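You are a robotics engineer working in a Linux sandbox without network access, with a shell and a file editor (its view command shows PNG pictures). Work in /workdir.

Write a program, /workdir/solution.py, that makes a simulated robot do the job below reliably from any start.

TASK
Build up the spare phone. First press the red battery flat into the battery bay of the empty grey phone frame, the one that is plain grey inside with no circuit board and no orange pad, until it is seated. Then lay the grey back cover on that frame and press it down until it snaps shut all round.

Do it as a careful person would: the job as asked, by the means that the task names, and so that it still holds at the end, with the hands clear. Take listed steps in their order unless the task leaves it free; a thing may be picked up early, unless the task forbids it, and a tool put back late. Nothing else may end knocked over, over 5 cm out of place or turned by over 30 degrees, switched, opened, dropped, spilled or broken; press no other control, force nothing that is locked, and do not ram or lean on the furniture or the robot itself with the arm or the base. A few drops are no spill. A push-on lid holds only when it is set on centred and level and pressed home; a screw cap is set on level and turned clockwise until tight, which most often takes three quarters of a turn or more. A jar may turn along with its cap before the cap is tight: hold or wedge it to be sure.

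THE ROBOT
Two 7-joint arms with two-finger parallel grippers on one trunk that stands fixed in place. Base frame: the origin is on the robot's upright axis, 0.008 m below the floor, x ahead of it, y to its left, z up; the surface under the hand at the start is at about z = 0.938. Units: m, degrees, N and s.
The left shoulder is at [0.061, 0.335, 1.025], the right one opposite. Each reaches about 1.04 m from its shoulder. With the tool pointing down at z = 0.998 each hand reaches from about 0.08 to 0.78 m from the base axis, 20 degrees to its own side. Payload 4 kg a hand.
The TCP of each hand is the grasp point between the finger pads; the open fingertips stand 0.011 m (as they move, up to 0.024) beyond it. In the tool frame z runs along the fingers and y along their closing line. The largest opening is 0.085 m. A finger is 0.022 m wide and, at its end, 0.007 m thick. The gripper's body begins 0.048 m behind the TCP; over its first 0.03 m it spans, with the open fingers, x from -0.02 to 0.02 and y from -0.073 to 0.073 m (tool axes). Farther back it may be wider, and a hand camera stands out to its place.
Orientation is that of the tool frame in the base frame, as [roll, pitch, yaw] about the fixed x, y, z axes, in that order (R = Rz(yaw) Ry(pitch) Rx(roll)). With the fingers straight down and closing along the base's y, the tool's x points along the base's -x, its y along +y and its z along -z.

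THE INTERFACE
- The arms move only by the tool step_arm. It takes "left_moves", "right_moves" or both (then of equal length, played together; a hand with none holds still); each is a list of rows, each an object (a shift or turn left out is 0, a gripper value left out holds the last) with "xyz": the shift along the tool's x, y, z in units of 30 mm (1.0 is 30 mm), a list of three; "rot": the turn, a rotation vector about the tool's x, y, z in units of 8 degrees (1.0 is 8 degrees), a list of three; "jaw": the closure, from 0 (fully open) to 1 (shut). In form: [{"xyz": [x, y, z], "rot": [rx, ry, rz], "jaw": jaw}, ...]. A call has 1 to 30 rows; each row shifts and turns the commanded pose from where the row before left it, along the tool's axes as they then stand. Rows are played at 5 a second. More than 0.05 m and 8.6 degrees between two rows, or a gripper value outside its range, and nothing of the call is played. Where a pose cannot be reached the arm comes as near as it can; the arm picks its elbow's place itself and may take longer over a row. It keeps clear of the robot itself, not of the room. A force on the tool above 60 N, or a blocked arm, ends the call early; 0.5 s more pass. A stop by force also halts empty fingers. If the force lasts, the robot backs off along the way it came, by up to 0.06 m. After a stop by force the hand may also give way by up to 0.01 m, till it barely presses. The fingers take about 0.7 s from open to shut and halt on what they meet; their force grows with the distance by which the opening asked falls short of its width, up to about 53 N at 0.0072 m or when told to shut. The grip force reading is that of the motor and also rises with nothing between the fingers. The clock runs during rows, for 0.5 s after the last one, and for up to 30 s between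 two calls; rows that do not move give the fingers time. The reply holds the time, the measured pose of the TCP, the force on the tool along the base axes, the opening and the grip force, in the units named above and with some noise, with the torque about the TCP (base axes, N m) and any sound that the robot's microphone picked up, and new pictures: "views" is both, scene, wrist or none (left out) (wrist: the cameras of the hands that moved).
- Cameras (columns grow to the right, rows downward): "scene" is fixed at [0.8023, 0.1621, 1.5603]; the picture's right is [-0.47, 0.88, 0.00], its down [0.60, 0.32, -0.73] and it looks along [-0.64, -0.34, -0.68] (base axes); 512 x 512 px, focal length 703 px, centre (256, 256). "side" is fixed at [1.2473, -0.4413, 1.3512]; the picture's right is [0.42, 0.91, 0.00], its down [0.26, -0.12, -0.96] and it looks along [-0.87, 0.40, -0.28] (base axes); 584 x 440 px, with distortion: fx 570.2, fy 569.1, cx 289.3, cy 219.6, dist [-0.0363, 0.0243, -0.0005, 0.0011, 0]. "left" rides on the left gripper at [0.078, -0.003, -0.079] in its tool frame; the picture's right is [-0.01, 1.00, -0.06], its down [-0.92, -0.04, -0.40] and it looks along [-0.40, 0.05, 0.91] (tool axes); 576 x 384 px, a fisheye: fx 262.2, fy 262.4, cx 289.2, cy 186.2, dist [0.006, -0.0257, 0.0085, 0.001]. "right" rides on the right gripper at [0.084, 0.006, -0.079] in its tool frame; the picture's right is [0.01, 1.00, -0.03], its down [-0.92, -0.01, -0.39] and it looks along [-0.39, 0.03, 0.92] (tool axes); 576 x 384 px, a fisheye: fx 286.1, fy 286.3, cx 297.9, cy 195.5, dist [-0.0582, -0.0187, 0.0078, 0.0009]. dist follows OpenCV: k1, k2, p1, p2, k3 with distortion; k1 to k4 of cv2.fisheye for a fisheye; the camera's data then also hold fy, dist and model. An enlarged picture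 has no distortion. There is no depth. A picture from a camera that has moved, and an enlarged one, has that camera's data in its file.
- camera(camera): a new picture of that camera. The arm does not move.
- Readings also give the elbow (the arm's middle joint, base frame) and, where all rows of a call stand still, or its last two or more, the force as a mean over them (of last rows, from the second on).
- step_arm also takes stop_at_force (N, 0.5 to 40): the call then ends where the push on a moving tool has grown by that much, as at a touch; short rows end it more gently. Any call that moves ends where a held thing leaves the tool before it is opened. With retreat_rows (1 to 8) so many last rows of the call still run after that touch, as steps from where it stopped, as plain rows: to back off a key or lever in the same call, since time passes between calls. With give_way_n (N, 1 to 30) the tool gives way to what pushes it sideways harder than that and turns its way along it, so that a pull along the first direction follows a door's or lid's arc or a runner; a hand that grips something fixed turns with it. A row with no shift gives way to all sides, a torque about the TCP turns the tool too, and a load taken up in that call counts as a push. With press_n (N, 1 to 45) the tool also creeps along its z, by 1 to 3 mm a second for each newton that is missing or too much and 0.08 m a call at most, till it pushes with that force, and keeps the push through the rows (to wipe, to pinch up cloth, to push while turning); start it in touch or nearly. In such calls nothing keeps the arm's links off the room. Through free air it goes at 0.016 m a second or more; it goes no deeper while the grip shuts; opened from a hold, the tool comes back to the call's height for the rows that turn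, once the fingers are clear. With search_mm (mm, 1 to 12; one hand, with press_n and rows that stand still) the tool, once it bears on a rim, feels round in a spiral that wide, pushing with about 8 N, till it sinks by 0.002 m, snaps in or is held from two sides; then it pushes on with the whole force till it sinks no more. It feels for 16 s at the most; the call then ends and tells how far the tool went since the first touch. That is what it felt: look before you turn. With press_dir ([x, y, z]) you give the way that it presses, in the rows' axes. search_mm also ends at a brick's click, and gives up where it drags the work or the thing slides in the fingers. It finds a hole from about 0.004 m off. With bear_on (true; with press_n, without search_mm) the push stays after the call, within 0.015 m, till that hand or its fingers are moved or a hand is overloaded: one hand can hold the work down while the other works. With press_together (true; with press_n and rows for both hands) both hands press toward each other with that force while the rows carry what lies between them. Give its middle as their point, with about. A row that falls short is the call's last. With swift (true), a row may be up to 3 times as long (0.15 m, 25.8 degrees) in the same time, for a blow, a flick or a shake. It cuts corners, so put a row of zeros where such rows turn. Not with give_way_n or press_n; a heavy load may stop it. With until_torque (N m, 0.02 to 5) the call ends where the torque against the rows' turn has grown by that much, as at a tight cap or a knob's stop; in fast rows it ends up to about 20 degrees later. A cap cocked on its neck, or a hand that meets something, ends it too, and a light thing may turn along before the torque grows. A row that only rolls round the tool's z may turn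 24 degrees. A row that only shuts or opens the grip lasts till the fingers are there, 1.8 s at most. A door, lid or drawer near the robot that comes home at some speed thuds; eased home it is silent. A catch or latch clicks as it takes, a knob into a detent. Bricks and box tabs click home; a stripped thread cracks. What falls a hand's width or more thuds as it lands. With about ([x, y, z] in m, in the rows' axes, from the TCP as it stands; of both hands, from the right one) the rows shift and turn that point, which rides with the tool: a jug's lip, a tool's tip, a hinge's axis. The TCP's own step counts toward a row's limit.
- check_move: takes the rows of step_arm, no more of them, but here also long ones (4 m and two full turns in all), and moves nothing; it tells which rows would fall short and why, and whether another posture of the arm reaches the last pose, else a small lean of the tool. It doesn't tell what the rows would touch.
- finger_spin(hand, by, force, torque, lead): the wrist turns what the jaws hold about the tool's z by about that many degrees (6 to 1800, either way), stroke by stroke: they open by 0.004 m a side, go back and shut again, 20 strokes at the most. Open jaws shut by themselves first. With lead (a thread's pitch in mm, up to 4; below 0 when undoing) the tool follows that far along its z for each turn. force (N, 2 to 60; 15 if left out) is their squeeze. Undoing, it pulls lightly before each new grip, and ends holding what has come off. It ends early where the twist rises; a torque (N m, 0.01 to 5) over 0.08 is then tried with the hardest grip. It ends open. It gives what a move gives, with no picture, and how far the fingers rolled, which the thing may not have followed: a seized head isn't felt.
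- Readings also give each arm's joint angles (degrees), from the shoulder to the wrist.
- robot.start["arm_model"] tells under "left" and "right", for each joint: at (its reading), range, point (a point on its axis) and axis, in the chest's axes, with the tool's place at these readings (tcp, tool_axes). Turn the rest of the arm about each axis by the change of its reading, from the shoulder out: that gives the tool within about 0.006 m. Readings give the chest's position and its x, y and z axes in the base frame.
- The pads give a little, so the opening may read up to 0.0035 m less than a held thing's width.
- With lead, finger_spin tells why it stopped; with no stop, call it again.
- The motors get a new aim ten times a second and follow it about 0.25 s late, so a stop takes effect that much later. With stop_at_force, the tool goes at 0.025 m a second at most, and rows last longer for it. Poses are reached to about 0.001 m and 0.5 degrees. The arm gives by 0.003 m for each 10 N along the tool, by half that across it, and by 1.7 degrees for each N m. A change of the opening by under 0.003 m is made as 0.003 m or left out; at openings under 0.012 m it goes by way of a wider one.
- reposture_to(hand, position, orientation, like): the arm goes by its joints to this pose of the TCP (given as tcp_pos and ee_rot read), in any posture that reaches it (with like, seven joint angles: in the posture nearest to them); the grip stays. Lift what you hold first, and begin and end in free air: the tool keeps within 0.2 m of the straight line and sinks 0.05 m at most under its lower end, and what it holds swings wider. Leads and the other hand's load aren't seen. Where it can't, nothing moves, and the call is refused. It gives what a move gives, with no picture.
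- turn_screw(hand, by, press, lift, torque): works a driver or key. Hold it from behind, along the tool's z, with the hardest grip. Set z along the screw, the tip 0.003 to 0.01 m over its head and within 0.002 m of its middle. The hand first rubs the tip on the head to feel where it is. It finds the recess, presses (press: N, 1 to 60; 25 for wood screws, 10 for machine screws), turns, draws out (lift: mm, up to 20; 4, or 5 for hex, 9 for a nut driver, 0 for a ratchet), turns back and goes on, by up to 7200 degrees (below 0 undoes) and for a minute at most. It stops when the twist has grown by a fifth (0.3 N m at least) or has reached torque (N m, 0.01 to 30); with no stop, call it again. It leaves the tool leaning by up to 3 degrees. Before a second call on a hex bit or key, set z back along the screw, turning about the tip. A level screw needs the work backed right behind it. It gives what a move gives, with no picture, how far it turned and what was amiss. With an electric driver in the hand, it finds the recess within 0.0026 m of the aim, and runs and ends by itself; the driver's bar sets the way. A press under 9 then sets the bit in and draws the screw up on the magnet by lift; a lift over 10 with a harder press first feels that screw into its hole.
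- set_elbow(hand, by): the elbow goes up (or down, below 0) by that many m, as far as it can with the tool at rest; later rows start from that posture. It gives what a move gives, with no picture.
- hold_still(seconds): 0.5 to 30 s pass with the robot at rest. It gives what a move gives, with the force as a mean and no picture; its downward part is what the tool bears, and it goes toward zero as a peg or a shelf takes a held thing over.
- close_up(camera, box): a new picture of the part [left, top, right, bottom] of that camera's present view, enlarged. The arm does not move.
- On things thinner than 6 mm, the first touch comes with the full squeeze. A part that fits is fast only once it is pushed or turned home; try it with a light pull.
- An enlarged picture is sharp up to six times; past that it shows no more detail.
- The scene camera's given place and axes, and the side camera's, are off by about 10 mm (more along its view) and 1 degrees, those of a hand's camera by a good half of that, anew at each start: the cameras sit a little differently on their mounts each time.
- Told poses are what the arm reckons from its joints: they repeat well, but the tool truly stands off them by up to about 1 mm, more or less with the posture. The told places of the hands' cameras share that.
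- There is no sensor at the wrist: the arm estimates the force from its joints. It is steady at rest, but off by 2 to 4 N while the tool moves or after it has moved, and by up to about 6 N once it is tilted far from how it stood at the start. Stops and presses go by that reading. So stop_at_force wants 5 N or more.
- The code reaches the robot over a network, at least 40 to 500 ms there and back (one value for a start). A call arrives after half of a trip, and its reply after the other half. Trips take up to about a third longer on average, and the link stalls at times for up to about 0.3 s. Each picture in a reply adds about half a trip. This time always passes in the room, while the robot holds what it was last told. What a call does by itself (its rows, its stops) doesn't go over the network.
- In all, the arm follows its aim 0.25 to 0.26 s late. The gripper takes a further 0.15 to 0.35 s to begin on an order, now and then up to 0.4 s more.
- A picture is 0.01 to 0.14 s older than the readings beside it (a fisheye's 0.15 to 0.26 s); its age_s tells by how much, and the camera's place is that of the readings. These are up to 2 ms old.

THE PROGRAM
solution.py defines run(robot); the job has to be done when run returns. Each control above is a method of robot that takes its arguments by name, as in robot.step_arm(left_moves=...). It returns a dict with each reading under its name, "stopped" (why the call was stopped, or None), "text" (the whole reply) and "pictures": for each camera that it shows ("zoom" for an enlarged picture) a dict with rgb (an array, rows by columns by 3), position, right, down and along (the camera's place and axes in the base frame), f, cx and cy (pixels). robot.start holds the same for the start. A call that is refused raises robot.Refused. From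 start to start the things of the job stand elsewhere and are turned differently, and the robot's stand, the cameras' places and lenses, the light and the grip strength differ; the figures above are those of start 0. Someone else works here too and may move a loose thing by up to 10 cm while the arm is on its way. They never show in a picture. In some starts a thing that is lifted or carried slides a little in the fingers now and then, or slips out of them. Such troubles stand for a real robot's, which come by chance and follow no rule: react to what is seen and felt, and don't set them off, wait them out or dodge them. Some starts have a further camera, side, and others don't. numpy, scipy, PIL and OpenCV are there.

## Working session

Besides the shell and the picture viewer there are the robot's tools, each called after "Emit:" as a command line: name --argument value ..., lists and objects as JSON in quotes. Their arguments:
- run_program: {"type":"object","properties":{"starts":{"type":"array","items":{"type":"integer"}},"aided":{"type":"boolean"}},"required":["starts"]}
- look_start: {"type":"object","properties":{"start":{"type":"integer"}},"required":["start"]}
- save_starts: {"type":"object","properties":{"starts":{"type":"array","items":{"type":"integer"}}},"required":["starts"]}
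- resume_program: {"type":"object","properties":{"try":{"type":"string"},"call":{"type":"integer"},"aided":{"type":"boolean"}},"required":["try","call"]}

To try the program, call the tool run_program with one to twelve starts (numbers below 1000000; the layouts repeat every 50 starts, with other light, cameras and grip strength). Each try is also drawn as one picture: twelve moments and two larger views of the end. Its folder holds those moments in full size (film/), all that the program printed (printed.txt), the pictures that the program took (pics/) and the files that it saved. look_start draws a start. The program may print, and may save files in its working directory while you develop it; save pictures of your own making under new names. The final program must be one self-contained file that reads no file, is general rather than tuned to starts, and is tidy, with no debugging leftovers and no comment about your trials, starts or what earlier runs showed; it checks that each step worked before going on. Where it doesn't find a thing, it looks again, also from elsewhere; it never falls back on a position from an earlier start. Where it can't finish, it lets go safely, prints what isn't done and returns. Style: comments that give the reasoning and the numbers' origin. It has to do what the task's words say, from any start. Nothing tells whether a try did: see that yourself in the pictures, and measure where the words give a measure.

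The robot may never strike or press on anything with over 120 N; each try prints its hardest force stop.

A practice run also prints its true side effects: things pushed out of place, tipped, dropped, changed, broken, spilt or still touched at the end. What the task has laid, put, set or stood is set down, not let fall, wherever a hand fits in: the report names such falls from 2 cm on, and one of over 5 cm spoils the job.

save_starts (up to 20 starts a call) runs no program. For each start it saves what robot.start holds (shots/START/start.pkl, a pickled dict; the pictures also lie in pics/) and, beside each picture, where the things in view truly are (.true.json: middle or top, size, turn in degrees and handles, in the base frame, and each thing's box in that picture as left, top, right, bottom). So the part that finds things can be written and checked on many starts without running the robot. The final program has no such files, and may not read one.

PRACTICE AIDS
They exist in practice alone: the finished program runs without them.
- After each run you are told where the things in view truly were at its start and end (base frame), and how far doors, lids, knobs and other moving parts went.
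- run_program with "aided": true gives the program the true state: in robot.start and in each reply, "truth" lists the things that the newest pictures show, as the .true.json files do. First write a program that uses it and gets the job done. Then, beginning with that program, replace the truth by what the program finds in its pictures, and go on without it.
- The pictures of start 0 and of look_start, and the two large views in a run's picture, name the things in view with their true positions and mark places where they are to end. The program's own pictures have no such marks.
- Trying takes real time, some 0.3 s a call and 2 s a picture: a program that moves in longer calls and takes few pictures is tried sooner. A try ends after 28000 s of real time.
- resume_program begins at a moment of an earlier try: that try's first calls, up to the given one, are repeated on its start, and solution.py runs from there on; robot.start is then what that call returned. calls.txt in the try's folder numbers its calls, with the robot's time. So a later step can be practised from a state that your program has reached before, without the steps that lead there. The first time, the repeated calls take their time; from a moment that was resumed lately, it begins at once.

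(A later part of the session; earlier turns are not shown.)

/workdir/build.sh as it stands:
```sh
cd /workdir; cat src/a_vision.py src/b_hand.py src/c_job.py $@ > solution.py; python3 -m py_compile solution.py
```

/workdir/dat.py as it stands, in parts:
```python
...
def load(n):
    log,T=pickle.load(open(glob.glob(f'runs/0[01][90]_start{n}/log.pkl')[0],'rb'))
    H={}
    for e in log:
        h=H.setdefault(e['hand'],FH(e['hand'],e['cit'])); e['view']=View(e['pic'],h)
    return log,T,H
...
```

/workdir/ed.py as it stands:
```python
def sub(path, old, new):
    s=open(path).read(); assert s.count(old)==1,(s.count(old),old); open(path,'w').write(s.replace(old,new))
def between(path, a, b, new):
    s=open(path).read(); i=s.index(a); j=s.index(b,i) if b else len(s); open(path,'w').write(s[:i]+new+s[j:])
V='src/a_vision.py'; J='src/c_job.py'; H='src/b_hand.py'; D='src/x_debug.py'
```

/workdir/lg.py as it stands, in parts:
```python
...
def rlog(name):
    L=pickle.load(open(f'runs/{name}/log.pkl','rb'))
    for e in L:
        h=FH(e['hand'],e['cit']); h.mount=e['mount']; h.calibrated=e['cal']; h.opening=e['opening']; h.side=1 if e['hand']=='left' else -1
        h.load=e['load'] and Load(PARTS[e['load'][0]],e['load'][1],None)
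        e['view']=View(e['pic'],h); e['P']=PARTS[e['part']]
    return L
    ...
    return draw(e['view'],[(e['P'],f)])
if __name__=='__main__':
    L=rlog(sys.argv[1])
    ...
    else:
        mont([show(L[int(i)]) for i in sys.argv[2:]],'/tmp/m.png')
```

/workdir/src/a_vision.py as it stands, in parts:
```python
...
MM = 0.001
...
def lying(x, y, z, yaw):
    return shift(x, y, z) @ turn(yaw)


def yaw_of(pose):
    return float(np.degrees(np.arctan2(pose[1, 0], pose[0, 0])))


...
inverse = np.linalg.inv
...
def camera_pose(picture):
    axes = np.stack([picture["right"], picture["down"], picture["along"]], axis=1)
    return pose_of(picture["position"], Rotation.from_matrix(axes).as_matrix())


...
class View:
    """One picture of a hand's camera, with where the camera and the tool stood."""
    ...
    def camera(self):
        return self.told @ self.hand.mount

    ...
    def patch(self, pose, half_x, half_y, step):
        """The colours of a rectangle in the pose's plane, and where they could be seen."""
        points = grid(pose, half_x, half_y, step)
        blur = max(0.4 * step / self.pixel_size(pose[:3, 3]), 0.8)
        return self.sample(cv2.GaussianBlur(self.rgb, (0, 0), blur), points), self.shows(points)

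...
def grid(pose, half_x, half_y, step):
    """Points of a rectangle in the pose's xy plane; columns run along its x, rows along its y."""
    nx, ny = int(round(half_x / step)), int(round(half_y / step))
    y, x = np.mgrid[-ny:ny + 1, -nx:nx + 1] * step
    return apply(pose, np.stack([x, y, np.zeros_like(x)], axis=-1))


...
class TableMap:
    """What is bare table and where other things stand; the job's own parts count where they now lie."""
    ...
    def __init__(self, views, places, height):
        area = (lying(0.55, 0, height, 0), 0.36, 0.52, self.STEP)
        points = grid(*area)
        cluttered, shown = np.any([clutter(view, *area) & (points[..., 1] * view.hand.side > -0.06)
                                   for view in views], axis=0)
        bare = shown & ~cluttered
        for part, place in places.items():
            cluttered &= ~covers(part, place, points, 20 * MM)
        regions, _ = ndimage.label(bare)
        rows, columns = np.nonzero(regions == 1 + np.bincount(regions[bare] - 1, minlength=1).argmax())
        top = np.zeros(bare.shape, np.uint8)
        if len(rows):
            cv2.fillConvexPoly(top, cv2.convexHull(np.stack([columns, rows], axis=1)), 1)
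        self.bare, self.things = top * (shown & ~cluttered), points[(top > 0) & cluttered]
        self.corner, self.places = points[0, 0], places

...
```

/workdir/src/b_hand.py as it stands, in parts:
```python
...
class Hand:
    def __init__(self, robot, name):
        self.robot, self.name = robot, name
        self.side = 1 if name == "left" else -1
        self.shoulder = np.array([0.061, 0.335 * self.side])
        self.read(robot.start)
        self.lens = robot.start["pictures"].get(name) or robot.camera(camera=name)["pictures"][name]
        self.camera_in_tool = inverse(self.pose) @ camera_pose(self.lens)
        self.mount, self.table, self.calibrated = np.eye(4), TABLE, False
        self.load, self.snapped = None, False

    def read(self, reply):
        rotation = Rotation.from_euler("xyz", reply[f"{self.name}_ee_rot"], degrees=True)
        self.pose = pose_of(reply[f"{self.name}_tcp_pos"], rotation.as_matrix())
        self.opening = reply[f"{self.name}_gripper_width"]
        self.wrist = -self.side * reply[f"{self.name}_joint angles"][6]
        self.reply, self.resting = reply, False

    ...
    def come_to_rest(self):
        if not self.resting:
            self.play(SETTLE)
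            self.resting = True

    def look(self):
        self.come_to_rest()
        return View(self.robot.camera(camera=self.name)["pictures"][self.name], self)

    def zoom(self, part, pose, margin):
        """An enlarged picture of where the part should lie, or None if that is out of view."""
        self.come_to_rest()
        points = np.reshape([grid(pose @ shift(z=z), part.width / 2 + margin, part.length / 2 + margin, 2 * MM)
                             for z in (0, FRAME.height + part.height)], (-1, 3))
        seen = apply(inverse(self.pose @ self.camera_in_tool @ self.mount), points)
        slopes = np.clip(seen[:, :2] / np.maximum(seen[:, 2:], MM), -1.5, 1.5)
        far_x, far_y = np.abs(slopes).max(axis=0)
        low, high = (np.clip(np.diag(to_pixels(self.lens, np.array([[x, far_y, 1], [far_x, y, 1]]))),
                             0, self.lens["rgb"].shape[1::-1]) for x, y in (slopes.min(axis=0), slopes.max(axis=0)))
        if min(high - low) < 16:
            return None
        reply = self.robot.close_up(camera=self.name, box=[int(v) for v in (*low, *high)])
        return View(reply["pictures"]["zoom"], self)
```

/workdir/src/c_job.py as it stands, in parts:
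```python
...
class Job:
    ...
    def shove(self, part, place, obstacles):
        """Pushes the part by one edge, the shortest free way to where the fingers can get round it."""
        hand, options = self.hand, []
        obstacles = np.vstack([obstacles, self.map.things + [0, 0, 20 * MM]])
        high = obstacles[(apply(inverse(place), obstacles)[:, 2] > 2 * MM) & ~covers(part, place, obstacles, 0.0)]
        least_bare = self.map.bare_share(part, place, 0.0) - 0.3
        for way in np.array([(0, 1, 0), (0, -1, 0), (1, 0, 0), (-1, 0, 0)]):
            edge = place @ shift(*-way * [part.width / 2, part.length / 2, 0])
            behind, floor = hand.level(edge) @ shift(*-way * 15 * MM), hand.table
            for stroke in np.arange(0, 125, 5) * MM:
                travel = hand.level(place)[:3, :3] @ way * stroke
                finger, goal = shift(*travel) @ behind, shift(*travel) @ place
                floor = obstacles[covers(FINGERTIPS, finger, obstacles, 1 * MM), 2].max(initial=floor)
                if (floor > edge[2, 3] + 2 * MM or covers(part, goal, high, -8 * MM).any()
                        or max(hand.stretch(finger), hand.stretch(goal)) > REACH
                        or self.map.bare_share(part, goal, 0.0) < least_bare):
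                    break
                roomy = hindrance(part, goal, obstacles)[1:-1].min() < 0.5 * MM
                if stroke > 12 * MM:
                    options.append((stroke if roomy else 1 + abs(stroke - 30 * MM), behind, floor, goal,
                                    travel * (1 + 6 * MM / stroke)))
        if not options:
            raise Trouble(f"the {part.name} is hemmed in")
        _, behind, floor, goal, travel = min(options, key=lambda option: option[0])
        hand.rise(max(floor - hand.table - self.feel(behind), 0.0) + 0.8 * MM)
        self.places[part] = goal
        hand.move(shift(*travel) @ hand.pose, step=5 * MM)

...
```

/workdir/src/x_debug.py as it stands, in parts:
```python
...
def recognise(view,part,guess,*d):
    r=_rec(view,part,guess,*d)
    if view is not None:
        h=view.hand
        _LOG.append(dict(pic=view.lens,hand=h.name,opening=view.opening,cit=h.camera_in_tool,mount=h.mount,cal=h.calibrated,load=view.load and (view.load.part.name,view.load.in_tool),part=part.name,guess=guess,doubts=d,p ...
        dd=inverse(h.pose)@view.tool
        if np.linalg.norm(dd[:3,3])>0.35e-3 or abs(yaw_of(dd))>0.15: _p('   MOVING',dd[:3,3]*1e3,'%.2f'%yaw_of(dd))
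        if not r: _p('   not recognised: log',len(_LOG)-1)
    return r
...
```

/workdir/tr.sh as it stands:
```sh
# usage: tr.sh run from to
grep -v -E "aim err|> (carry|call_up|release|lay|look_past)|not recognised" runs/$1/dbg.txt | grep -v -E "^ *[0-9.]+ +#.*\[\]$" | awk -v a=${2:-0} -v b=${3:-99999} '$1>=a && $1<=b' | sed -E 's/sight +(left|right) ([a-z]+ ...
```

Emit:
run_program --starts '[67,59,18,19,62]'

```text
start 67: the program ran to its end; ended at 597 s after 369 calls; force stops 0; side effects: none; picture: runs/025_start67/film.png
truly, at the start (base frame, m): spare phone frame middle [0.352, -0.057, 0.943], turned 174.0 degrees; red phone battery middle [0.414, 0.219, 0.942], turned 100.0 degrees; scrap shield can middle [0.543, 0.223, 0.948], turned 149.0 degrees; scrap shield can middle [0.552, 0.207, 0.948], turned -91.0 degrees; steel scrap dish middle [0.552, 0.218, 0.95], turned 149.0 degrees; scrap shield can middle [0.562, 0.223, 0.948], turned 29.0 degrees; grey back cover middle [0.446, -0.094, 0.944], turned 176.0 degrees; corroded green board middle [0.583, 0.374, 0.941], turned -157.0 degrees; cleaner start button middle [0.678, 0.33, 1.013], slid to -0.0 (shut 0.0, open 0.003); hot plate dial middle [0.701, 0.159, 0.998], turned to 0.0 degrees (shut 0.0, open 90.0); green phone battery middle [0.617, 0.002, 0.944], turned -133.0 degrees; battery bracket middle [0.626, -0.034, 0.947], turned to 0.0 degrees (shut 0.0, open 95.0); black phone under repair middle [0.631, -0.012, 0.943], turned -133.0 degrees; black back cover middle [0.648, -0.232, 0.944], turned -179.0 degrees; customer phone middle [0.648, -0.232, 0.943], turned -179.0 degrees; ultrasonic cleaner middle [0.762, 0.376, 0.986], turned -86.0 degrees
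truly, at the end (base frame, m): spare phone frame middle [0.352, -0.058, 0.943], turned 174.0 degrees; alcohol dispenser dish middle [0.644, -0.422, 1.026], slid to -0.0 (shut 0.0, open 0.005); alcohol dispenser middle [0.644, -0.422, 0.979], turned 123.0 degrees; corroded green board middle [0.583, 0.374, 0.941], turned -157.0 degrees; cleaner start button middle [0.678, 0.33, 1.013], slid to -0.0 (shut 0.0, open 0.003); scrap shield can middle [0.543, 0.223, 0.948], turned 149.0 degrees; scrap shield can middle [0.562, 0.223, 0.948], turned 29.0 degrees; steel scrap dish middle [0.552, 0.218, 0.95], turned 149.0 degrees; scrap shield can middle [0.552, 0.207, 0.948], turned -91.0 degrees; cleaner lid middle [0.788, 0.377, 1.036], turned to -0.0 degrees (shut 0.0, open 100.0); ultrasonic cleaner middle [0.762, 0.376, 0.986], turned -86.0 degrees; black back cover middle [0.648, -0.232, 0.944], turned -179.0 degrees; customer phone middle [0.648, -0.232, 0.943], turned -179.0 degrees; curing lamp tray middle [0.801, 0.538, 0.953], slid to 0.0 (shut 0.0, open 0.175); soldering iron lead middle [0.602, 0.797, 0.944]; hot plate dial middle [0.701, 0.159, 0.998], turned to 0.0 degrees (shut 0.0, open 90.0)
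truly, parts that move: cleaner start button slides from 0 (shut) to 3 (open) mm: -0 at the start, -0 to -0 on the way, -0 at the end; hot plate dial turns from 0 (shut) to 90 (open) degrees: 0 at the start, 0 to 0 on the way, 0 at the end; battery bracket turns from 0 (shut) to 95 (open) degrees: 0 at the start, 0 to 0 on the way, 0 at the end; alcohol dispenser dish slides from 0 (shut) to 5 (open) mm: -0 at the start, -0 to -0 on the way, -0 at the end; cleaner lid turns from 0 (shut) to 100 (open) degrees: -0 at the start, -0 to -0 on the way, -0 at the end; curing lamp tray slides from 0 (shut) to 175 (open) mm: 0 at the start, 0 to 0 on the way, 0 at the end
Looking again: the battery slipped out of the fingers.
Looking again: the battery slipped out of the fingers.
Looking again: the battery slipped out of the fingers.
Looking again: the battery slipped out of the fingers.
Looking again: the battery slipped out of the fingers.
Looking again: the battery had to be pushed to a better place.
The battery is pressed home.
Looking again: the cover slipped out of the fingers.
Looking again: the cover had to be pushed to a better place.
Looking again: the cover slipped out of the fingers.
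Looking again: the cover slipped out of the fingers.
Looking again: the cover slipped out of the fingers.
Looking again: the cover slipped out of the fingers.
Looking again: the cover slipped out of the fingers.
The cover is pressed home.

start 59: the program ran to its end; ended at 669 s after 385 calls; force stops 0; side effects: none; picture: runs/025_start59/film.png
truly, at the start (base frame, m): spare phone frame middle [0.411, -0.136, 0.929], turned -172.0 degrees; red phone battery middle [0.466, 0.169, 0.928], turned 108.0 degrees; grey back cover middle [0.505, -0.147, 0.93], turned -169.0 degrees; scrap shield can middle [0.615, 0.133, 0.935], turned 174.0 degrees; steel scrap dish middle [0.626, 0.132, 0.936], turned 54.0 degrees; scrap shield can middle [0.63, 0.122, 0.935], turned -66.0 degrees; corroded green board middle [0.62, 0.319, 0.928], turned -170.0 degrees; battery bracket middle [0.648, -0.056, 0.933], turned to 0.0 degrees (shut 0.0, open 95.0); hot plate dial middle [0.735, 0.111, 0.984], turned to 0.0 degrees (shut 0.0, open 90.0); cleaner start button middle [0.711, 0.282, 0.999], slid to -0.0 (shut 0.0, open 0.003); black phone under repair middle [0.67, -0.064, 0.93], turned 131.0 degrees; green phone battery middle [0.685, -0.051, 0.93], turned 131.0 degrees
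truly, at the end (base frame, m): spare phone frame middle [0.412, -0.136, 0.929], turned -172.0 degrees; alcohol dispenser dish middle [0.701, -0.429, 1.012], slid to -0.0 (shut 0.0, open 0.005); alcohol dispenser middle [0.701, -0.429, 0.965], turned 69.0 degrees; corroded green board middle [0.62, 0.319, 0.928], turned -170.0 degrees; cleaner start button middle [0.711, 0.282, 0.999], slid to -0.0 (shut 0.0, open 0.003); black back cover middle [0.684, -0.278, 0.93], turned -167.0 degrees; customer phone middle [0.684, -0.278, 0.929], turned -167.0 degrees; soldering iron lead middle [0.631, 0.748, 0.93]; grey back cover middle [0.412, -0.136, 0.93], turned -172.0 degrees; cleaner lid middle [0.82, 0.33, 1.022], turned to -0.0 degrees (shut 0.0, open 100.0); ultrasonic cleaner middle [0.795, 0.328, 0.973], turned -86.0 degrees; red phone battery middle [0.409, -0.117, 0.93], turned -172.0 degrees
truly, parts that move: battery bracket turns from 0 (shut) to 95 (open) degrees: 0 at the start, 0 to 0 on the way, 0 at the end; hot plate dial turns from 0 (shut) to 90 (open) degrees: 0 at the start, 0 to 0 on the way, 0 at the end; cleaner start button slides from 0 (shut) to 3 (open) mm: -0 at the start, -0 to -0 on the way, -0 at the end; cleaner lid turns from 0 (shut) to 100 (open) degrees: -0 at the start, -0 to -0 on the way, -0 at the end; alcohol dispenser dish slides from 0 (shut) to 5 (open) mm: -0 at the start, -0 to -0 on the way, -0 at the end; bracket screw turns from 0 (shut) to 720 (open) degrees: 0 at the start, 0 to 0 on the way, 0 at the end; phone power key slides from 0 (shut) to 1 (open) mm: -0 at the start, -0 to -0 on the way, -0 at the end; curing lamp button slides from 0 (shut) to 3 (open) mm: -0 at the start, -0 to -0 on the way, -0 at the end
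Looking again: the battery slipped out of the fingers.
Looking again: the battery slipped out of the fingers.
Looking again: the battery slipped out of the fingers.
Looking again: the battery slipped out of the fingers.
Looking again: the battery had to be pushed to a better place.
The battery is pressed home.
Looking again: the cover slipped out of the fingers.
Looking again: the cover slipped out of the fingers.
Looking again: the cover slipped out of the fingers.
Looking again: the cover slipped out of the fingers.
Looking again: the cover slipped out of the fingers.
Looking again: the cover slipped out of the fingers.
The cover is pressed home.

start 18: the program ran to its end; ended at 707 s after 419 calls; force stops 0; side effects: none; picture: runs/025_start18/film.png
truly, at the start (base frame, m): spare phone frame middle [0.433, 0.09, 0.94], turned 106.0 degrees; grey back cover middle [0.506, -0.108, 0.941], turned 173.0 degrees; red phone battery middle [0.438, 0.21, 0.939], turned 88.0 degrees; battery bracket middle [0.662, 0.002, 0.944], turned to 0.0 degrees (shut 0.0, open 95.0); scrap shield can middle [0.615, 0.201, 0.946], turned 173.0 degrees; steel scrap dish middle [0.626, 0.2, 0.947], turned 53.0 degrees; scrap shield can middle [0.631, 0.19, 0.946], turned -67.0 degrees; black phone under repair middle [0.685, 0.001, 0.941], turned 147.0 degrees; scrap shield can middle [0.633, 0.209, 0.946], turned 53.0 degrees; green phone battery middle [0.695, 0.018, 0.941], turned 147.0 degrees; black back cover middle [0.698, -0.236, 0.941], turned -160.0 degrees; corroded green board middle [0.614, 0.375, 0.938], turned 175.0 degrees; cleaner start button middle [0.703, 0.338, 1.01], slid to -0.0 (shut 0.0, open 0.003); hot plate dial middle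 [0.735, 0.169, 0.995], turned to 0.0 degrees (shut 0.0, open 90.0)
truly, at the end (base frame, m): spare phone frame middle [0.435, 0.093, 0.94], turned 104.0 degrees; corroded green board middle [0.614, 0.375, 0.938], turned 175.0 degrees; alcohol dispenser dish middle [0.722, -0.37, 1.023], slid to -0.0 (shut 0.0, open 0.005); alcohol dispenser middle [0.722, -0.37, 0.976], turned 110.0 degrees; phone power key middle [0.669, -0.268, 0.94], slid to -0.0 (shut 0.0, open 0.001); cleaner lid middle [0.81, 0.391, 1.033], turned to -0.0 degrees (shut 0.0, open 100.0); scrap shield can middle [0.615, 0.201, 0.946], turned 173.0 degrees; scrap shield can middle [0.633, 0.209, 0.946], turned 53.0 degrees; ultrasonic cleaner middle [0.785, 0.388, 0.983], turned -83.0 degrees; steel scrap dish middle [0.626, 0.2, 0.947], turned 53.0 degrees; scrap shield can middle [0.631, 0.19, 0.946], turned -67.0 degrees; black back cover middle [0.698, -0.236, 0.941], turned -160.0 degrees; customer phone middle [0.698, -0.236, 0.94], turned -160.0 degrees; soldering iron lead middle [0.602, 0.8, 0.941]
truly, parts that move: battery bracket turns from 0 (shut) to 95 (open) degrees: 0 at the start, 0 to 0 on the way, 0 at the end; cleaner start button slides from 0 (shut) to 3 (open) mm: -0 at the start, -0 to -0 on the way, -0 at the end; hot plate dial turns from 0 (shut) to 90 (open) degrees: 0 at the start, 0 to 0 on the way, 0 at the end; alcohol dispenser dish slides from 0 (shut) to 5 (open) mm: -0 at the start, -0 to -0 on the way, -0 at the end; cleaner lid turns from 0 (shut) to 100 (open) degrees: -0 at the start, -0 to -0 on the way, -0 at the end; curing lamp tray slides from 0 (shut) to 175 (open) mm: 0 at the start, 0 to 0 on the way, 0 at the end; phone power key slides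 from 0 (shut) to 1 (open) mm: -0 at the start, -0 to -0 on the way, -0 at the end
Looking again: the battery slipped out of the fingers.
Looking again: the battery had to be pushed to a better place.
Looking again: the battery slipped out of the fingers.
Looking again: the battery slipped out of the fingers.
Looking again: the battery slipped out of the fingers.
Looking again: the battery slipped out of the fingers.
Looking again: the battery had to be pushed to a better place.
The battery is pressed home.
Looking again: the cover slipped out of the fingers.
Looking again: the cover had to be pushed to a better place.
Looking again: the cover is hemmed in.
Looking again: the cover had to be pushed to a better place.
Looking again: the cover slipped out of the fingers.
Looking again: the cover slipped out of the fingers.
Looking again: the cover slipped out of the fingers.
Looking again: the cover slipped out of the fingers.
Looking again: the cover slipped out of the fingers.
The cover is pressed home.

start 19: the program ran to its end; ended at 684 s after 472 calls; force stops 0; side effects: none; picture: runs/025_start19/film.png
truly, at the start (base frame, m): spare phone frame middle [0.485, 0.065, 0.924], turned -165.0 degrees; red phone battery middle [0.452, 0.193, 0.923], turned 78.0 degrees; grey back cover middle [0.496, -0.138, 0.925], turned -170.0 degrees; scrap shield can middle [0.616, 0.17, 0.93], turned -135.0 degrees; scrap shield can middle [0.621, 0.189, 0.93], turned 105.0 degrees; steel scrap dish middle [0.624, 0.178, 0.931], turned 105.0 degrees; scrap shield can middle [0.635, 0.176, 0.93], turned -15.0 degrees; corroded green board middle [0.632, 0.334, 0.923], turned -178.0 degrees; cleaner start button middle [0.719, 0.292, 0.994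], slid to -0.0 (shut 0.0, open 0.003); bracket screw middle [0.625, -0.044, 0.929], turned to 0.0 degrees (shut 0.0, open 720.0); hot plate dial middle [0.739, 0.121, 0.979], turned to 0.0 degrees (shut 0.0, open 90.0); battery bracket middle [0.636, -0.034, 0.928], turned to 0.0 degrees (shut 0.0, open 95.0); black phone under repair middle [0.658, -0.041, 0.925], turned 134.0 degrees; green phone battery middle [0.673, -0.027, 0.925], turned 134.0 degrees; black back cover middle [0.686, -0.27, 0.925], turned -179.0 degrees; customer phone middle [0.686, -0.27, 0.924], turned -179.0 degrees
truly, at the end (base frame, m): spare phone frame middle [0.487, 0.065, 0.924], turned -164.0 degrees; alcohol dispenser dish middle [0.713, -0.456, 1.007], slid to -0.0 (shut 0.0, open 0.005); corroded green board middle [0.632, 0.334, 0.923], turned -178.0 degrees; alcohol dispenser middle [0.713, -0.456, 0.96], turned 110.0 degrees; cleaner start button middle [0.719, 0.292, 0.994], slid to -0.0 (shut 0.0, open 0.003); black back cover middle [0.686, -0.27, 0.925], turned -179.0 degrees; customer phone middle [0.686, -0.27, 0.924], turned -179.0 degrees; scrap shield can middle [0.621, 0.189, 0.93], turned 105.0 degrees; steel scrap dish middle [0.624, 0.178, 0.931], turned 105.0 degrees; scrap shield can middle [0.616, 0.17, 0.93], turned -135.0 degrees; scrap shield can middle [0.635, 0.176, 0.93], turned -15.0 degrees; cleaner lid middle [0.83, 0.337, 1.017], turned to -0.0 degrees (shut 0.0, open 100.0); ultrasonic cleaner middle [0.805, 0.336, 0.968], turned -87.0 degrees; soldering iron lead middle [0.652, 0.76, 0.925]
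truly, parts that move: cleaner start button slides from 0 (shut) to 3 (open) mm: -0 at the start, -0 to -0 on the way, -0 at the end; bracket screw turns from 0 (shut) to 720 (open) degrees: 0 at the start, 0 to 0 on the way, 0 at the end; hot plate dial turns from 0 (shut) to 90 (open) degrees: 0 at the start, 0 to 0 on the way, 0 at the end; battery bracket turns from 0 (shut) to 95 (open) degrees: 0 at the start, 0 to 0 on the way, 0 at the end; phone power key slides from 0 (shut) to 1 (open) mm: -0 at the start, -0 to -0 on the way, -0 at the end; alcohol dispenser dish slides from 0 (shut) to 5 (open) mm: -0 at the start, -0 to -0 on the way, -0 at the end; curing lamp button slides from 0 (shut) to 3 (open) mm: -0 at the start, -0 to -0 on the way, -0 at the end; cleaner lid turns from 0 (shut) to 100 (open) degrees: -0 at the start, -0 to -0 on the way, -0 at the end
Looking again: the battery slipped out of the fingers.
Looking again: the battery slipped out of the fingers.
Looking again: the battery slipped out of the fingers.
Looking again: the battery slipped out of the fingers.
Looking again: the battery slipped out of the fingers.
Looking again: the battery slipped out of the fingers.
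Looking again: the battery slipped out of the fingers.
Looking again: the battery had to be pushed to a better place.
Looking again: the battery is hemmed in.
Looking again: the battery had to be pushed to a better place.
The battery is pressed home.
Looking again: the cover slipped out of the fingers.
Looking again: the cover is no longer where it was.
Looking again: the cover slipped out of the fingers.
Looking again: the cover slipped out of the fingers.
Looking again: the cover slipped out of the fingers.
Looking again: the cover slipped out of the fingers.
Looking again: the cover slipped out of the fingers.
The cover is pressed home.

start 62: the program ran to its end; ended at 789 s after 475 calls; force stops 0; side effects: none; picture: runs/025_start62/film.png
truly, at the start (base frame, m): spare phone frame middle [0.572, 0.218, 0.939], turned -1.0 degrees; red phone battery middle [0.483, 0.18, 0.938], turned 108.0 degrees; grey back cover middle [0.551, -0.159, 0.939], turned 168.0 degrees; scrap shield can middle [0.663, 0.181, 0.944], turned -143.0 degrees; scrap shield can middle [0.67, 0.198, 0.944], turned 97.0 degrees; corroded green board middle [0.654, 0.316, 0.937], turned -178.0 degrees; steel scrap dish middle [0.672, 0.187, 0.945], turned 97.0 degrees; scrap shield can middle [0.682, 0.183, 0.944], turned -23.0 degrees; cleaner start button middle [0.736, 0.29, 1.009], slid to -0.0 (shut 0.0, open 0.003); green phone battery middle [0.688, -0.032, 0.94], turned -127.0 degrees; battery bracket middle [0.7, -0.067, 0.943], turned to 0.0 degrees (shut 0.0, open 95.0); hot plate dial middle [0.768, 0.121, 0.994], turned to 0.0 degrees (shut 0.0, open 90.0); black phone under repair middle [0.703, -0.044, 0.939], turned -127.0 degrees
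truly, at the end (base frame, m): spare phone frame middle [0.574, 0.233, 0.939], turned -1.0 degrees; alcohol dispenser dish middle [0.726, -0.438, 1.021], slid to -0.0 (shut 0.0, open 0.005); alcohol dispenser middle [0.726, -0.438, 0.975], turned 87.0 degrees; corroded green board middle [0.654, 0.316, 0.937], turned -177.0 degrees; grey back cover middle [0.574, 0.233, 0.94], turned -1.0 degrees; red phone battery middle [0.574, 0.213, 0.94], turned -1.0 degrees; cleaner start button middle [0.736, 0.29, 1.009], slid to -0.0 (shut 0.0, open 0.003); scrap shield can middle [0.674, 0.198, 0.944], turned 97.0 degrees; black back cover middle [0.739, -0.267, 0.94], turned -169.0 degrees; soldering iron lead middle [0.657, 0.759, 0.94]; customer phone middle [0.739, -0.267, 0.939], turned -169.0 degrees; scrap shield can middle [0.666, 0.18, 0.944], turned -143.0 degrees; steel scrap dish middle [0.677, 0.186, 0.945], turned 97.0 degrees; cleaner lid middle [0.844, 0.343, 1.031], turned to -0.0 degrees (shut 0.0, open 100.0)
truly, parts that move: cleaner start button slides from 0 (shut) to 3 (open) mm: -0 at the start, -0 to -0 on the way, -0 at the end; battery bracket turns from 0 (shut) to 95 (open) degrees: 0 at the start, 0 to 0 on the way, 0 at the end; hot plate dial turns from 0 (shut) to 90 (open) degrees: 0 at the start, 0 to 0 on the way, 0 at the end; alcohol dispenser dish slides from 0 (shut) to 5 (open) mm: -0 at the start, -0 to -0 on the way, -0 at the end; cleaner lid turns from 0 (shut) to 100 (open) degrees: -0 at the start, -0 to -0 on the way, -0 at the end; curing lamp button slides from 0 (shut) to 3 (open) mm: -0 at the start, -0 to -0 on the way, -0 at the end; curing lamp tray slides from 0 (shut) to 175 (open) mm: 0 at the start, 0 to 0 on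 the way, 0 at the end; phone power key slides from 0 (shut) to 1 (open) mm: -0 at the start, -0 to -0 on the way, -0 at the end
Looking again: the battery slipped out of the fingers.
Looking again: the battery slipped out of the fingers.
Looking again: the battery slipped out of the fingers.
Looking again: the battery slipped out of the fingers.
Looking again: the battery slipped out of the fingers.
Looking again: the battery had to be pushed to a better place.
The battery is pressed home.
Looking again: the cover slipped out of the fingers.
Looking again: the cover had to be pushed to a better place.
Looking again: the cover slipped out of the fingers.
Looking again: the cover is no longer where it was.
Looking again: the cover slipped out of the fingers.
Looking again: the cover slipped out of the fingers.
Looking again: the cover slipped out of the fingers.
Looking again: the cover slipped out of the fingers.
Looking again: the cover had to be pushed to a better place.
Looking again: the cover slipped out of the fingers.
The cover is pressed home.
```

```bash
cd /workdir && for r in runs/02[45]*; do echo $r $(grep -E "heard" $r/dbg.txt | sed -E "s/^ *([0-9.]+).*(heard[^']*).*/\1 \2;/") MOVING $(grep -c MOVING $r/dbg.txt); done; f(){ sh tr.sh $1 | grep -v -E "MOVING|None$|#|rests_in" | grep -B$3 -A$4 -m1 "$2"; echo; }; f 025_start18 hemmed 16 12; f 025_start19 hemmed 20 22
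```

```text
runs/024_start11 256.8 heard: snap; 510.4 heard: snap; MOVING 39
runs/024_start13 312.5 heard: snap; 724.0 heard: snap; MOVING 80
runs/024_start15 287.2 heard: snap; 635.7 heard: snap; MOVING 38
runs/024_start16 242.5 heard: snap; 515.2 heard: snap; MOVING 28
runs/024_start17 MOVING 36
runs/024_start9 434.8 heard: snap; 806.6 heard: snap; MOVING 55
runs/025_start18 298.6 heard: snap; 661.7 heard: snap; MOVING 14
runs/025_start19 397.1 heard: snap; 660.3 heard: snap; MOVING 35
runs/025_start59 266.5 heard: snap; 624.8 heard: snap; MOVING 33
runs/025_start62 267.1 heard: snap; 765.9 heard: snap; MOVING 45
runs/025_start67 276.1 heard: snap; 570.6 heard: snap; MOVING 39
 353.6 see left frame -> Fit(1.00 [435.28 88.71 937.47 y105.82 t0.10])
 353.6 > pick  cover [0 0 0 0 0 0 0 0 0 0 0 0 0 0 0 0 0 0 0 0 0]
 357.1 see left cover -> Fit(0.91 [462.70 12.95 937.65 y106.50 t0.29])
 357.1 hindrance [6 6 6 6 6 6 6 6 6 6 6 6 6 6 6 6 6 6 6 6 6]
 365.6 touch 5.43
 365.6 > shove cover [462.70 12.95 937.40 y106.50 t0.00] rel [-80.36 -5.73 -0.21 y0.68 t0.10]
 377.3 feel  [552.83 39.66 937.40 y106.50 t0.00] -> 0.10
 381.3    shoved to [-0.26 -63.34 24.40 y-90.00 t0.20]
 383.1 PRINT Looking again: the cover had to be pushed to a better place.
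 386.2 see left cover -> Fit(0.92 [436.61 5.27 937.34 y106.45 t0.50])
 390.4 see left frame -> Fit(1.00 [435.46 88.88 937.23 y105.81 t0.14])
 390.4 > pick  cover [0 0 0 0 0 0 0 0 0 0 0 0 0 0 0 0 0 0 0 0 0]
 393.8 see left cover -> Fit(0.91 [436.51 4.87 937.05 y106.43 t1.03])
 393.8 hindrance [6 6 6 6 6 6 6 6 6 6 6 6 6 6 6 6 6 6 6 6 6]
 401.7 touch 5.53
 401.7 > shove cover [436.51 4.87 937.40 y106.43 t0.00] rel [-81.12 21.89 0.07 y0.61 t0.14]
 401.7 PRINT Looking again: the cover is hemmed in.
 401.7 > survey 
 416.2 see left frame -> Fit(1.00 [435.38 89.14 937.60 y105.77 t0.04])
 416.2 see right cover -> Fit(0.96 [428.86 12.68 948.53 y106.69 t0.35])
 430.4 see left cover -> Fit(0.93 [436.57 4.88 937.74 y106.40 t0.28])
 430.4 see left frame -> Fit(1.00 [435.57 89.19 937.35 y105.78 t0.10])
 430.4 > pick  cover 0.00
 434.8 see left cover -> Fit(0.91 [436.44 4.90 937.46 y106.41 t0.84])
 434.8 hindrance [6 6 6 6 6 6 6 6 6 6 6 6 6 6 6 6 6 6 6 6 6]
 442.5 touch 5.93
 442.5 > shove cover [436.44 4.90 937.40 y106.41 t0.00] rel [-81.35 22.08 -0.01 y0.63 t0.10]
 454.4 feel  [526.62 31.46 937.40 y106.41 t0.00] -> 0.10
 459.1    shoved to [-1.02 -43.44 25.00 y-89.81 t0.22]

 240.6 see left battery -> Fit(1.00 [556.14 89.39 921.93 y-164.89 t0.13])
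 243.2 see left battery -> Fit(1.00 [556.21 89.61 921.77 y-164.88 t0.09])
 245.9 see left frame -> Fit(0.95 [484.90 65.71 921.17 y-164.80 t0.09])
 245.9 > pick  battery [0 0 0 0 0 0 0 0 0 0 0 0 0 0 0 0 0 0 0 0 0]
 248.7 see left battery -> Fit(1.00 [556.11 89.46 921.75 y-164.90 t0.08])
 248.7 hindrance [6 6 6 6 6 6 6 6 6 6 6 6 6 6 6 6 6 6 6 6 6]
 255.1 touch 5.18
 255.1 > shove battery [556.11 89.46 921.70 y-164.90 t0.00] rel [-74.95 -4.24 0.41 y-0.11 t0.09]
 265.6 feel  [600.04 101.31 921.70 y-164.90 t0.00] -> 0.00
 268.7    shoved to [-24.60 0.17 25.00 y90.00 t0.00]
 270.3 PRINT Looking again: the battery had to be pushed to a better place.
 272.6 see left battery -> Fit(1.00 [544.19 86.02 921.80 y-164.86 t0.09])
 275.2 see left battery -> Fit(1.00 [544.19 86.30 921.73 y-164.85 t0.08])
 275.2 see left frame -> Fit(1.00 [481.68 65.50 921.53 y-164.89 t0.08])
 275.2 > pick  battery 0.00
 277.7 see left battery -> Fit(1.00 [544.25 85.99 920.88 y-164.85 t0.07])
 277.7 hindrance [6 6 6 6 6 6 6 6 6 6 6 6 6 6 6 6 6 6 6 6 6]
 284.7 touch 2.08
 292.2 closed 63.7 tips 3.13
 295.3 > shove battery [544.25 85.99 921.70 y-164.85 t0.00] rel [-65.75 -3.47 0.09 y0.04 t0.08]
 295.3 PRINT Looking again: the battery is hemmed in.
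 295.3 > survey 
 306.1 see left frame -> Fit(1.00 [482.96 65.47 921.20 y-164.79 t0.14])
 306.1 see left battery -> Fit(1.00 [547.39 86.85 919.23 y-165.41 t2.29])
 306.1 see right cover -> Fit(0.97 [495.76 -137.72 928.84 y-170.41 t0.48])
 315.5 see left frame -> Fit(0.90 [483.16 65.24 921.32 y-164.83 t0.07])
 315.5 > pick  battery [0 0 0 0 0 0 0 0 0 0 0 0 0 0 0 0 0 0 0 0 0]
 318.3 see left battery -> Fit(1.00 [546.09 86.29 922.01 y-164.85 t0.17])
 318.3 hindrance [6 6 6 6 6 6 6 6 6 6 6 6 6 6 6 6 6 6 6 6 6]
 325.3 touch 1.87
 328.4 closed 58.1 tips 5.58
 334.1 > shove battery [546.09 86.29 921.70 y-164.85 t0.00] rel [-66.25 -3.84 0.30 y-0.02 t0.07]
 344.4 feel  [560.72 32.23 921.70 y-164.85 t0.00] -> 0.20
 349.3    shoved to [0.39 -10.38 24.30 y90.15 t0.00]
 350.8 PRINT Looking again: the battery had to be pushed to a better place.
 353.4 see left battery -> Fit(1.00 [532.14 147.52 922.02 y-164.95 t0.35])
 356.5 see left frame -> Fit(0.85 [485.61 65.66 921.57 y-164.75 t0.11])
 356.5 > pick  battery [0 0 0 0 0 0 0 0 0 0 0 0 0 0 0 0 0 0 0 0 0]
 359.6 see left battery -> Fit(1.00 [532.12 147.56 922.01 y-164.94 t0.40])
 359.6 hindrance [0 0 0 6 6 6 6 6 6 6 6 6 6 6 6 6 6 6 6 6 6]
 366.8 touch 0.18
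 370.5 closed 60.7 tips 0.62
 374.4 check_load change [0.02 0.6  0.01] [ 0.02 -0.1   0.02]
```

```bash
cd /workdir && cat > t25.py <<'E'
exec(open('lg.py').read().split("if __name")[0])
import json
from PIL import Image
def themap(n):
    L=rlog(n); H={}
    for e in L:
        if not e['cal'] and not e['load']: H.setdefault(e['hand'],e['view'].hand)
    views=[]
    for name in ('left','right'):
        f=sorted(glob.glob(f'runs/{n}/pics/*_{name}.png'))[1]
        pic=json.load(open(f[:-3]+'json')); pic['rgb']=np.array(Image.open(f).convert('RGB'))
        views.append(View(pic,H[name]))
    places={}
    for e in L:
        if e['pose'] is not None and e['t']==L[0]['t']: places[e['P']]=e['pose']
    h=np.median([p[2,3] for p in places.values()])
    M=TableMap(views,places,h)
    area=(lying(0.55,0,h,0),0.36,0.52,2*MM); P=grid(*area)
    im=np.where(P[...,1:2]>0,views[0].patch(*area)[0],views[1].patch(*area)[0]); im=np.clip(im*200,0,255).astype(np.uint8)
    bare=cv2.resize(M.bare,None,fx=2,fy=2,interpolation=cv2.INTER_NEAREST)[:im.shape[0],:im.shape[1]]>0
    im[bare,0]//=2
    for c,r,_ in ((M.things-M.corner)/(2*MM)).round().astype(int): im[r,c]=(255,0,0)
    return np.ascontiguousarray(np.rot90(im[40:-40,40:300]))
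if __name__=='__main__':
    ims=[cv2.resize(themap(n),None,fx=1.5,fy=1.5,interpolation=cv2.INTER_NEAREST) for n in sys.argv[1:]]
    cv2.imwrite('/tmp/m.png',np.vstack([np.hstack(ims[i:i+2]) for i in range(0,len(ims),2)])[...,::-1])
E
python3 t25.py 025_start18 025_start19 025_start62 025_start67 024_start13 024_start11
```

```text
(no output)
```

View /tmp/m.png

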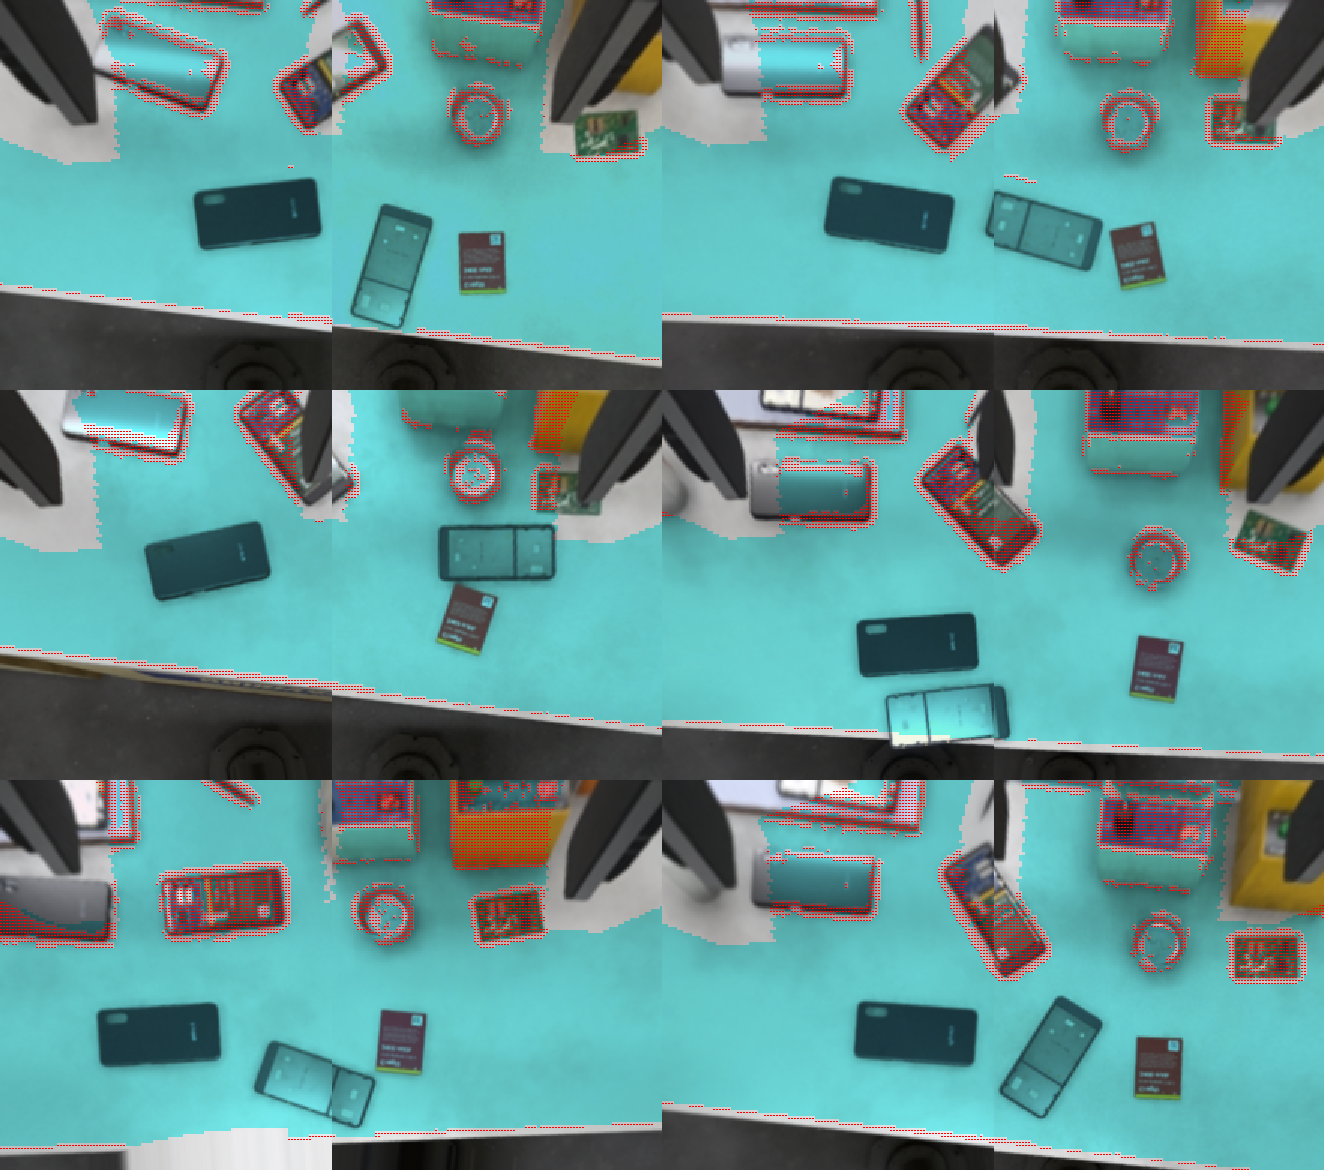

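```bash
cd /workdir && python3 - <<'E'
exec(open('ed.py').read())
sub(V,'''        self.bare, self.things = top * (shown & ~cluttered), points[(top > 0) & cluttered]
''','''        cluttered &= top > 0
        cores = ndimage.binary_erosion(cluttered, np.ones((3, 3)))
        solid = ndimage.binary_fill_holes(ndimage.binary_propagation(cores, np.ones((3, 3)), cluttered))
        self.bare, self.things = top * (shown & ~solid), points[solid]
''')
sub(J,"stroke if roomy else 1 + abs(stroke - 30 * MM)","stroke if roomy else 1 - stroke")
E
python3 t25.py 025_start18 025_start19 025_start62 025_start67; f(){ sh tr.sh $1 | grep -v -E "MOVING|#|rests_in" | grep -B$3 -A$4 -m1 "$2"; echo; }; f 025_start19 "no longer" 8 10; f 025_start62 "no longer" 8 10; grep -h MOVING runs/025_start62/dbg.txt | head -20
```

```text
 433.4 DROP cover -79.0 -16.8 -0.7
 436.3 PRINT Looking again: the cover slipped out of the fingers.
 442.2 see left cover -> None
 442.2 see left cover -> None
 442.2 see left cover -> None
 442.2 see left cover -> None
 442.2 see left cover -> None
 442.2 see left cover -> None
 442.2 PRINT Looking again: the cover is no longer where it was.
 442.2 > survey 
 455.8 see left frame -> None
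 455.8 see left frame -> Fit(0.80 [486.15 65.47 921.33 y-164.72 t0.18])
 455.8 see right cover -> Fit(0.87 [526.98 -16.44 928.74 y-167.54 t1.12])
 465.8 see left cover -> Fit(0.85 [525.37 -19.29 925.57 y-166.46 t2.04])
 465.8 see left frame -> None
 465.8 > pick  cover 0.00
 469.1 see left cover -> Fit(0.85 [525.26 -19.13 925.68 y-166.46 t2.09])
 469.1 hindrance [0 0 0 0 0 0 0 0 0 0 0 0 0 0 0 0 0 0 0 0 0]
 477.8 touch 0.99

 473.6 PRINT Looking again: the cover slipped out of the fingers.
 479.9 see left cover -> None
 479.9 see left cover -> Fit(0.88 [520.37 259.94 940.20 y1.99 t3.99])
 479.9 hole_detail view [520.37 259.94 940.20 y1.99 t3.99] -> inf
 479.9 see left cover -> None
 479.9 see left cover -> None
 479.9 see left cover -> None
 479.9 see left cover -> None
 479.9 PRINT Looking again: the cover is no longer where it was.
 479.9 > survey 
 497.2 see left frame -> Fit(0.60 [572.37 217.04 935.25 y-1.10 t0.04])
 497.2 see right cover -> Fit(0.97 [738.37 -267.73 936.91 y-169.20 t0.64])
 497.2 hole_detail view [738.37 -267.73 936.91 y-169.20 t0.64] -> 240.43
 497.2 see right cover -> None
 497.2 see right cover -> None
 497.2 see left cover -> Fit(0.92 [520.33 259.81 938.91 y2.14 t3.73])
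 497.2 hole_detail view [520.33 259.81 938.91 y2.14 t3.73] -> 29.34
 508.5 see left cover -> Fit(0.87 [520.29 260.55 939.44 y1.97 t4.01])
 508.5 see left frame -> Fit(0.60 [572.57 217.37 935.71 y-1.15 t0.05])

  10.2    MOVING [-0.11  0.5   0.02] 0.09
  10.2    MOVING [-0.1   0.5   0.02] 0.09
  20.4    MOVING [-0.19  0.43  0.01] 0.04
  30.4    MOVING [-0.39 -0.05 -0.07] 0.09
  38.9    MOVING [-0.34  0.15  0.01] -0.01
  68.1    MOVING [-0.34  0.27 -0.18] 0.00
  73.4    MOVING [-0.33  0.31 -0.51] 0.03
  93.0    MOVING [-0.35  0.18 -0.11] -0.01
 103.4    MOVING [-0.37 -0.32 -0.25] 0.05
 128.0    MOVING [-0.32  0.25 -0.15] -0.01
 130.8    MOVING [-0.37 -0.04  0.3 ] 0.07
 130.8    MOVING [-0.37 -0.04  0.3 ] 0.07
 133.9    MOVING [0.02 0.29 0.42] 0.07
 185.7    MOVING [-0.25  0.44 -0.06] 0.06
 192.0    MOVING [-0.44 -0.06 -0.05] 0.02
 216.5    MOVING [-0.23  0.5  -0.12] 0.04
 219.6    MOVING [-0.19  0.42 -0.15] 0.03
 219.6    MOVING [-0.29  0.42 -0.15] 0.03
 222.9    MOVING [-0.53  0.21 -0.01] 0.05
 295.5    MOVING [-0.34 -0.27  0.21] -0.04
```

View /tmp/m.png

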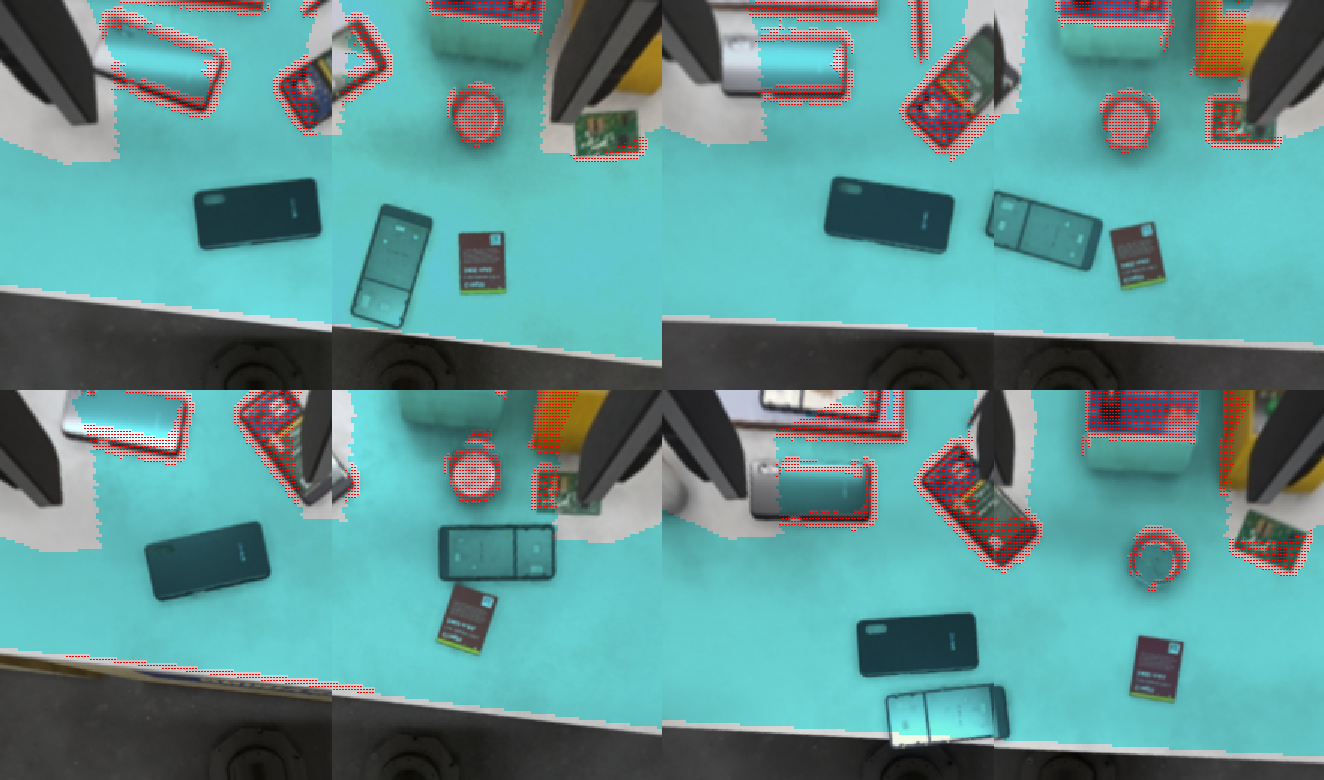

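```bash
cd /workdir && python3 - <<'E'
exec(open('ed.py').read())
sub(H,'''        self.camera_in_tool = inverse(self.pose) @ camera_pose(self.lens)
''','''        self.camera_in_tool, self.camera_readings = inverse(self.pose) @ camera_pose(self.lens), []
''')
sub(H,'''    def look(self):
        self.come_to_rest()
        return View(self.robot.camera(camera=self.name)["pictures"][self.name], self)
''','''    def view(self, picture):
        self.camera_readings.append(inverse(self.pose) @ camera_pose(picture))
        self.camera_in_tool = np.mean(self.camera_readings, axis=0)
        return View(picture, self)

    def look(self):
        self.come_to_rest()
        return self.view(self.robot.camera(camera=self.name)["pictures"][self.name])
''')
sub(H,'return View(reply["pictures"]["zoom"], self)','return self.view(reply["pictures"]["zoom"])')
sub(D,"_LOG.append(dict(pic=","_LOG.append(dict(hp=h.pose,pic=")
sub(D,"if np.linalg.norm(dd[:3,3])>0.35e-3 or abs(yaw_of(dd))>0.15:","if np.linalg.norm(dd[:3,3])>0.7e-3 or abs(yaw_of(dd))>0.25:")
E
sh build.sh src/x_debug.py
```

```text
(no output)
```

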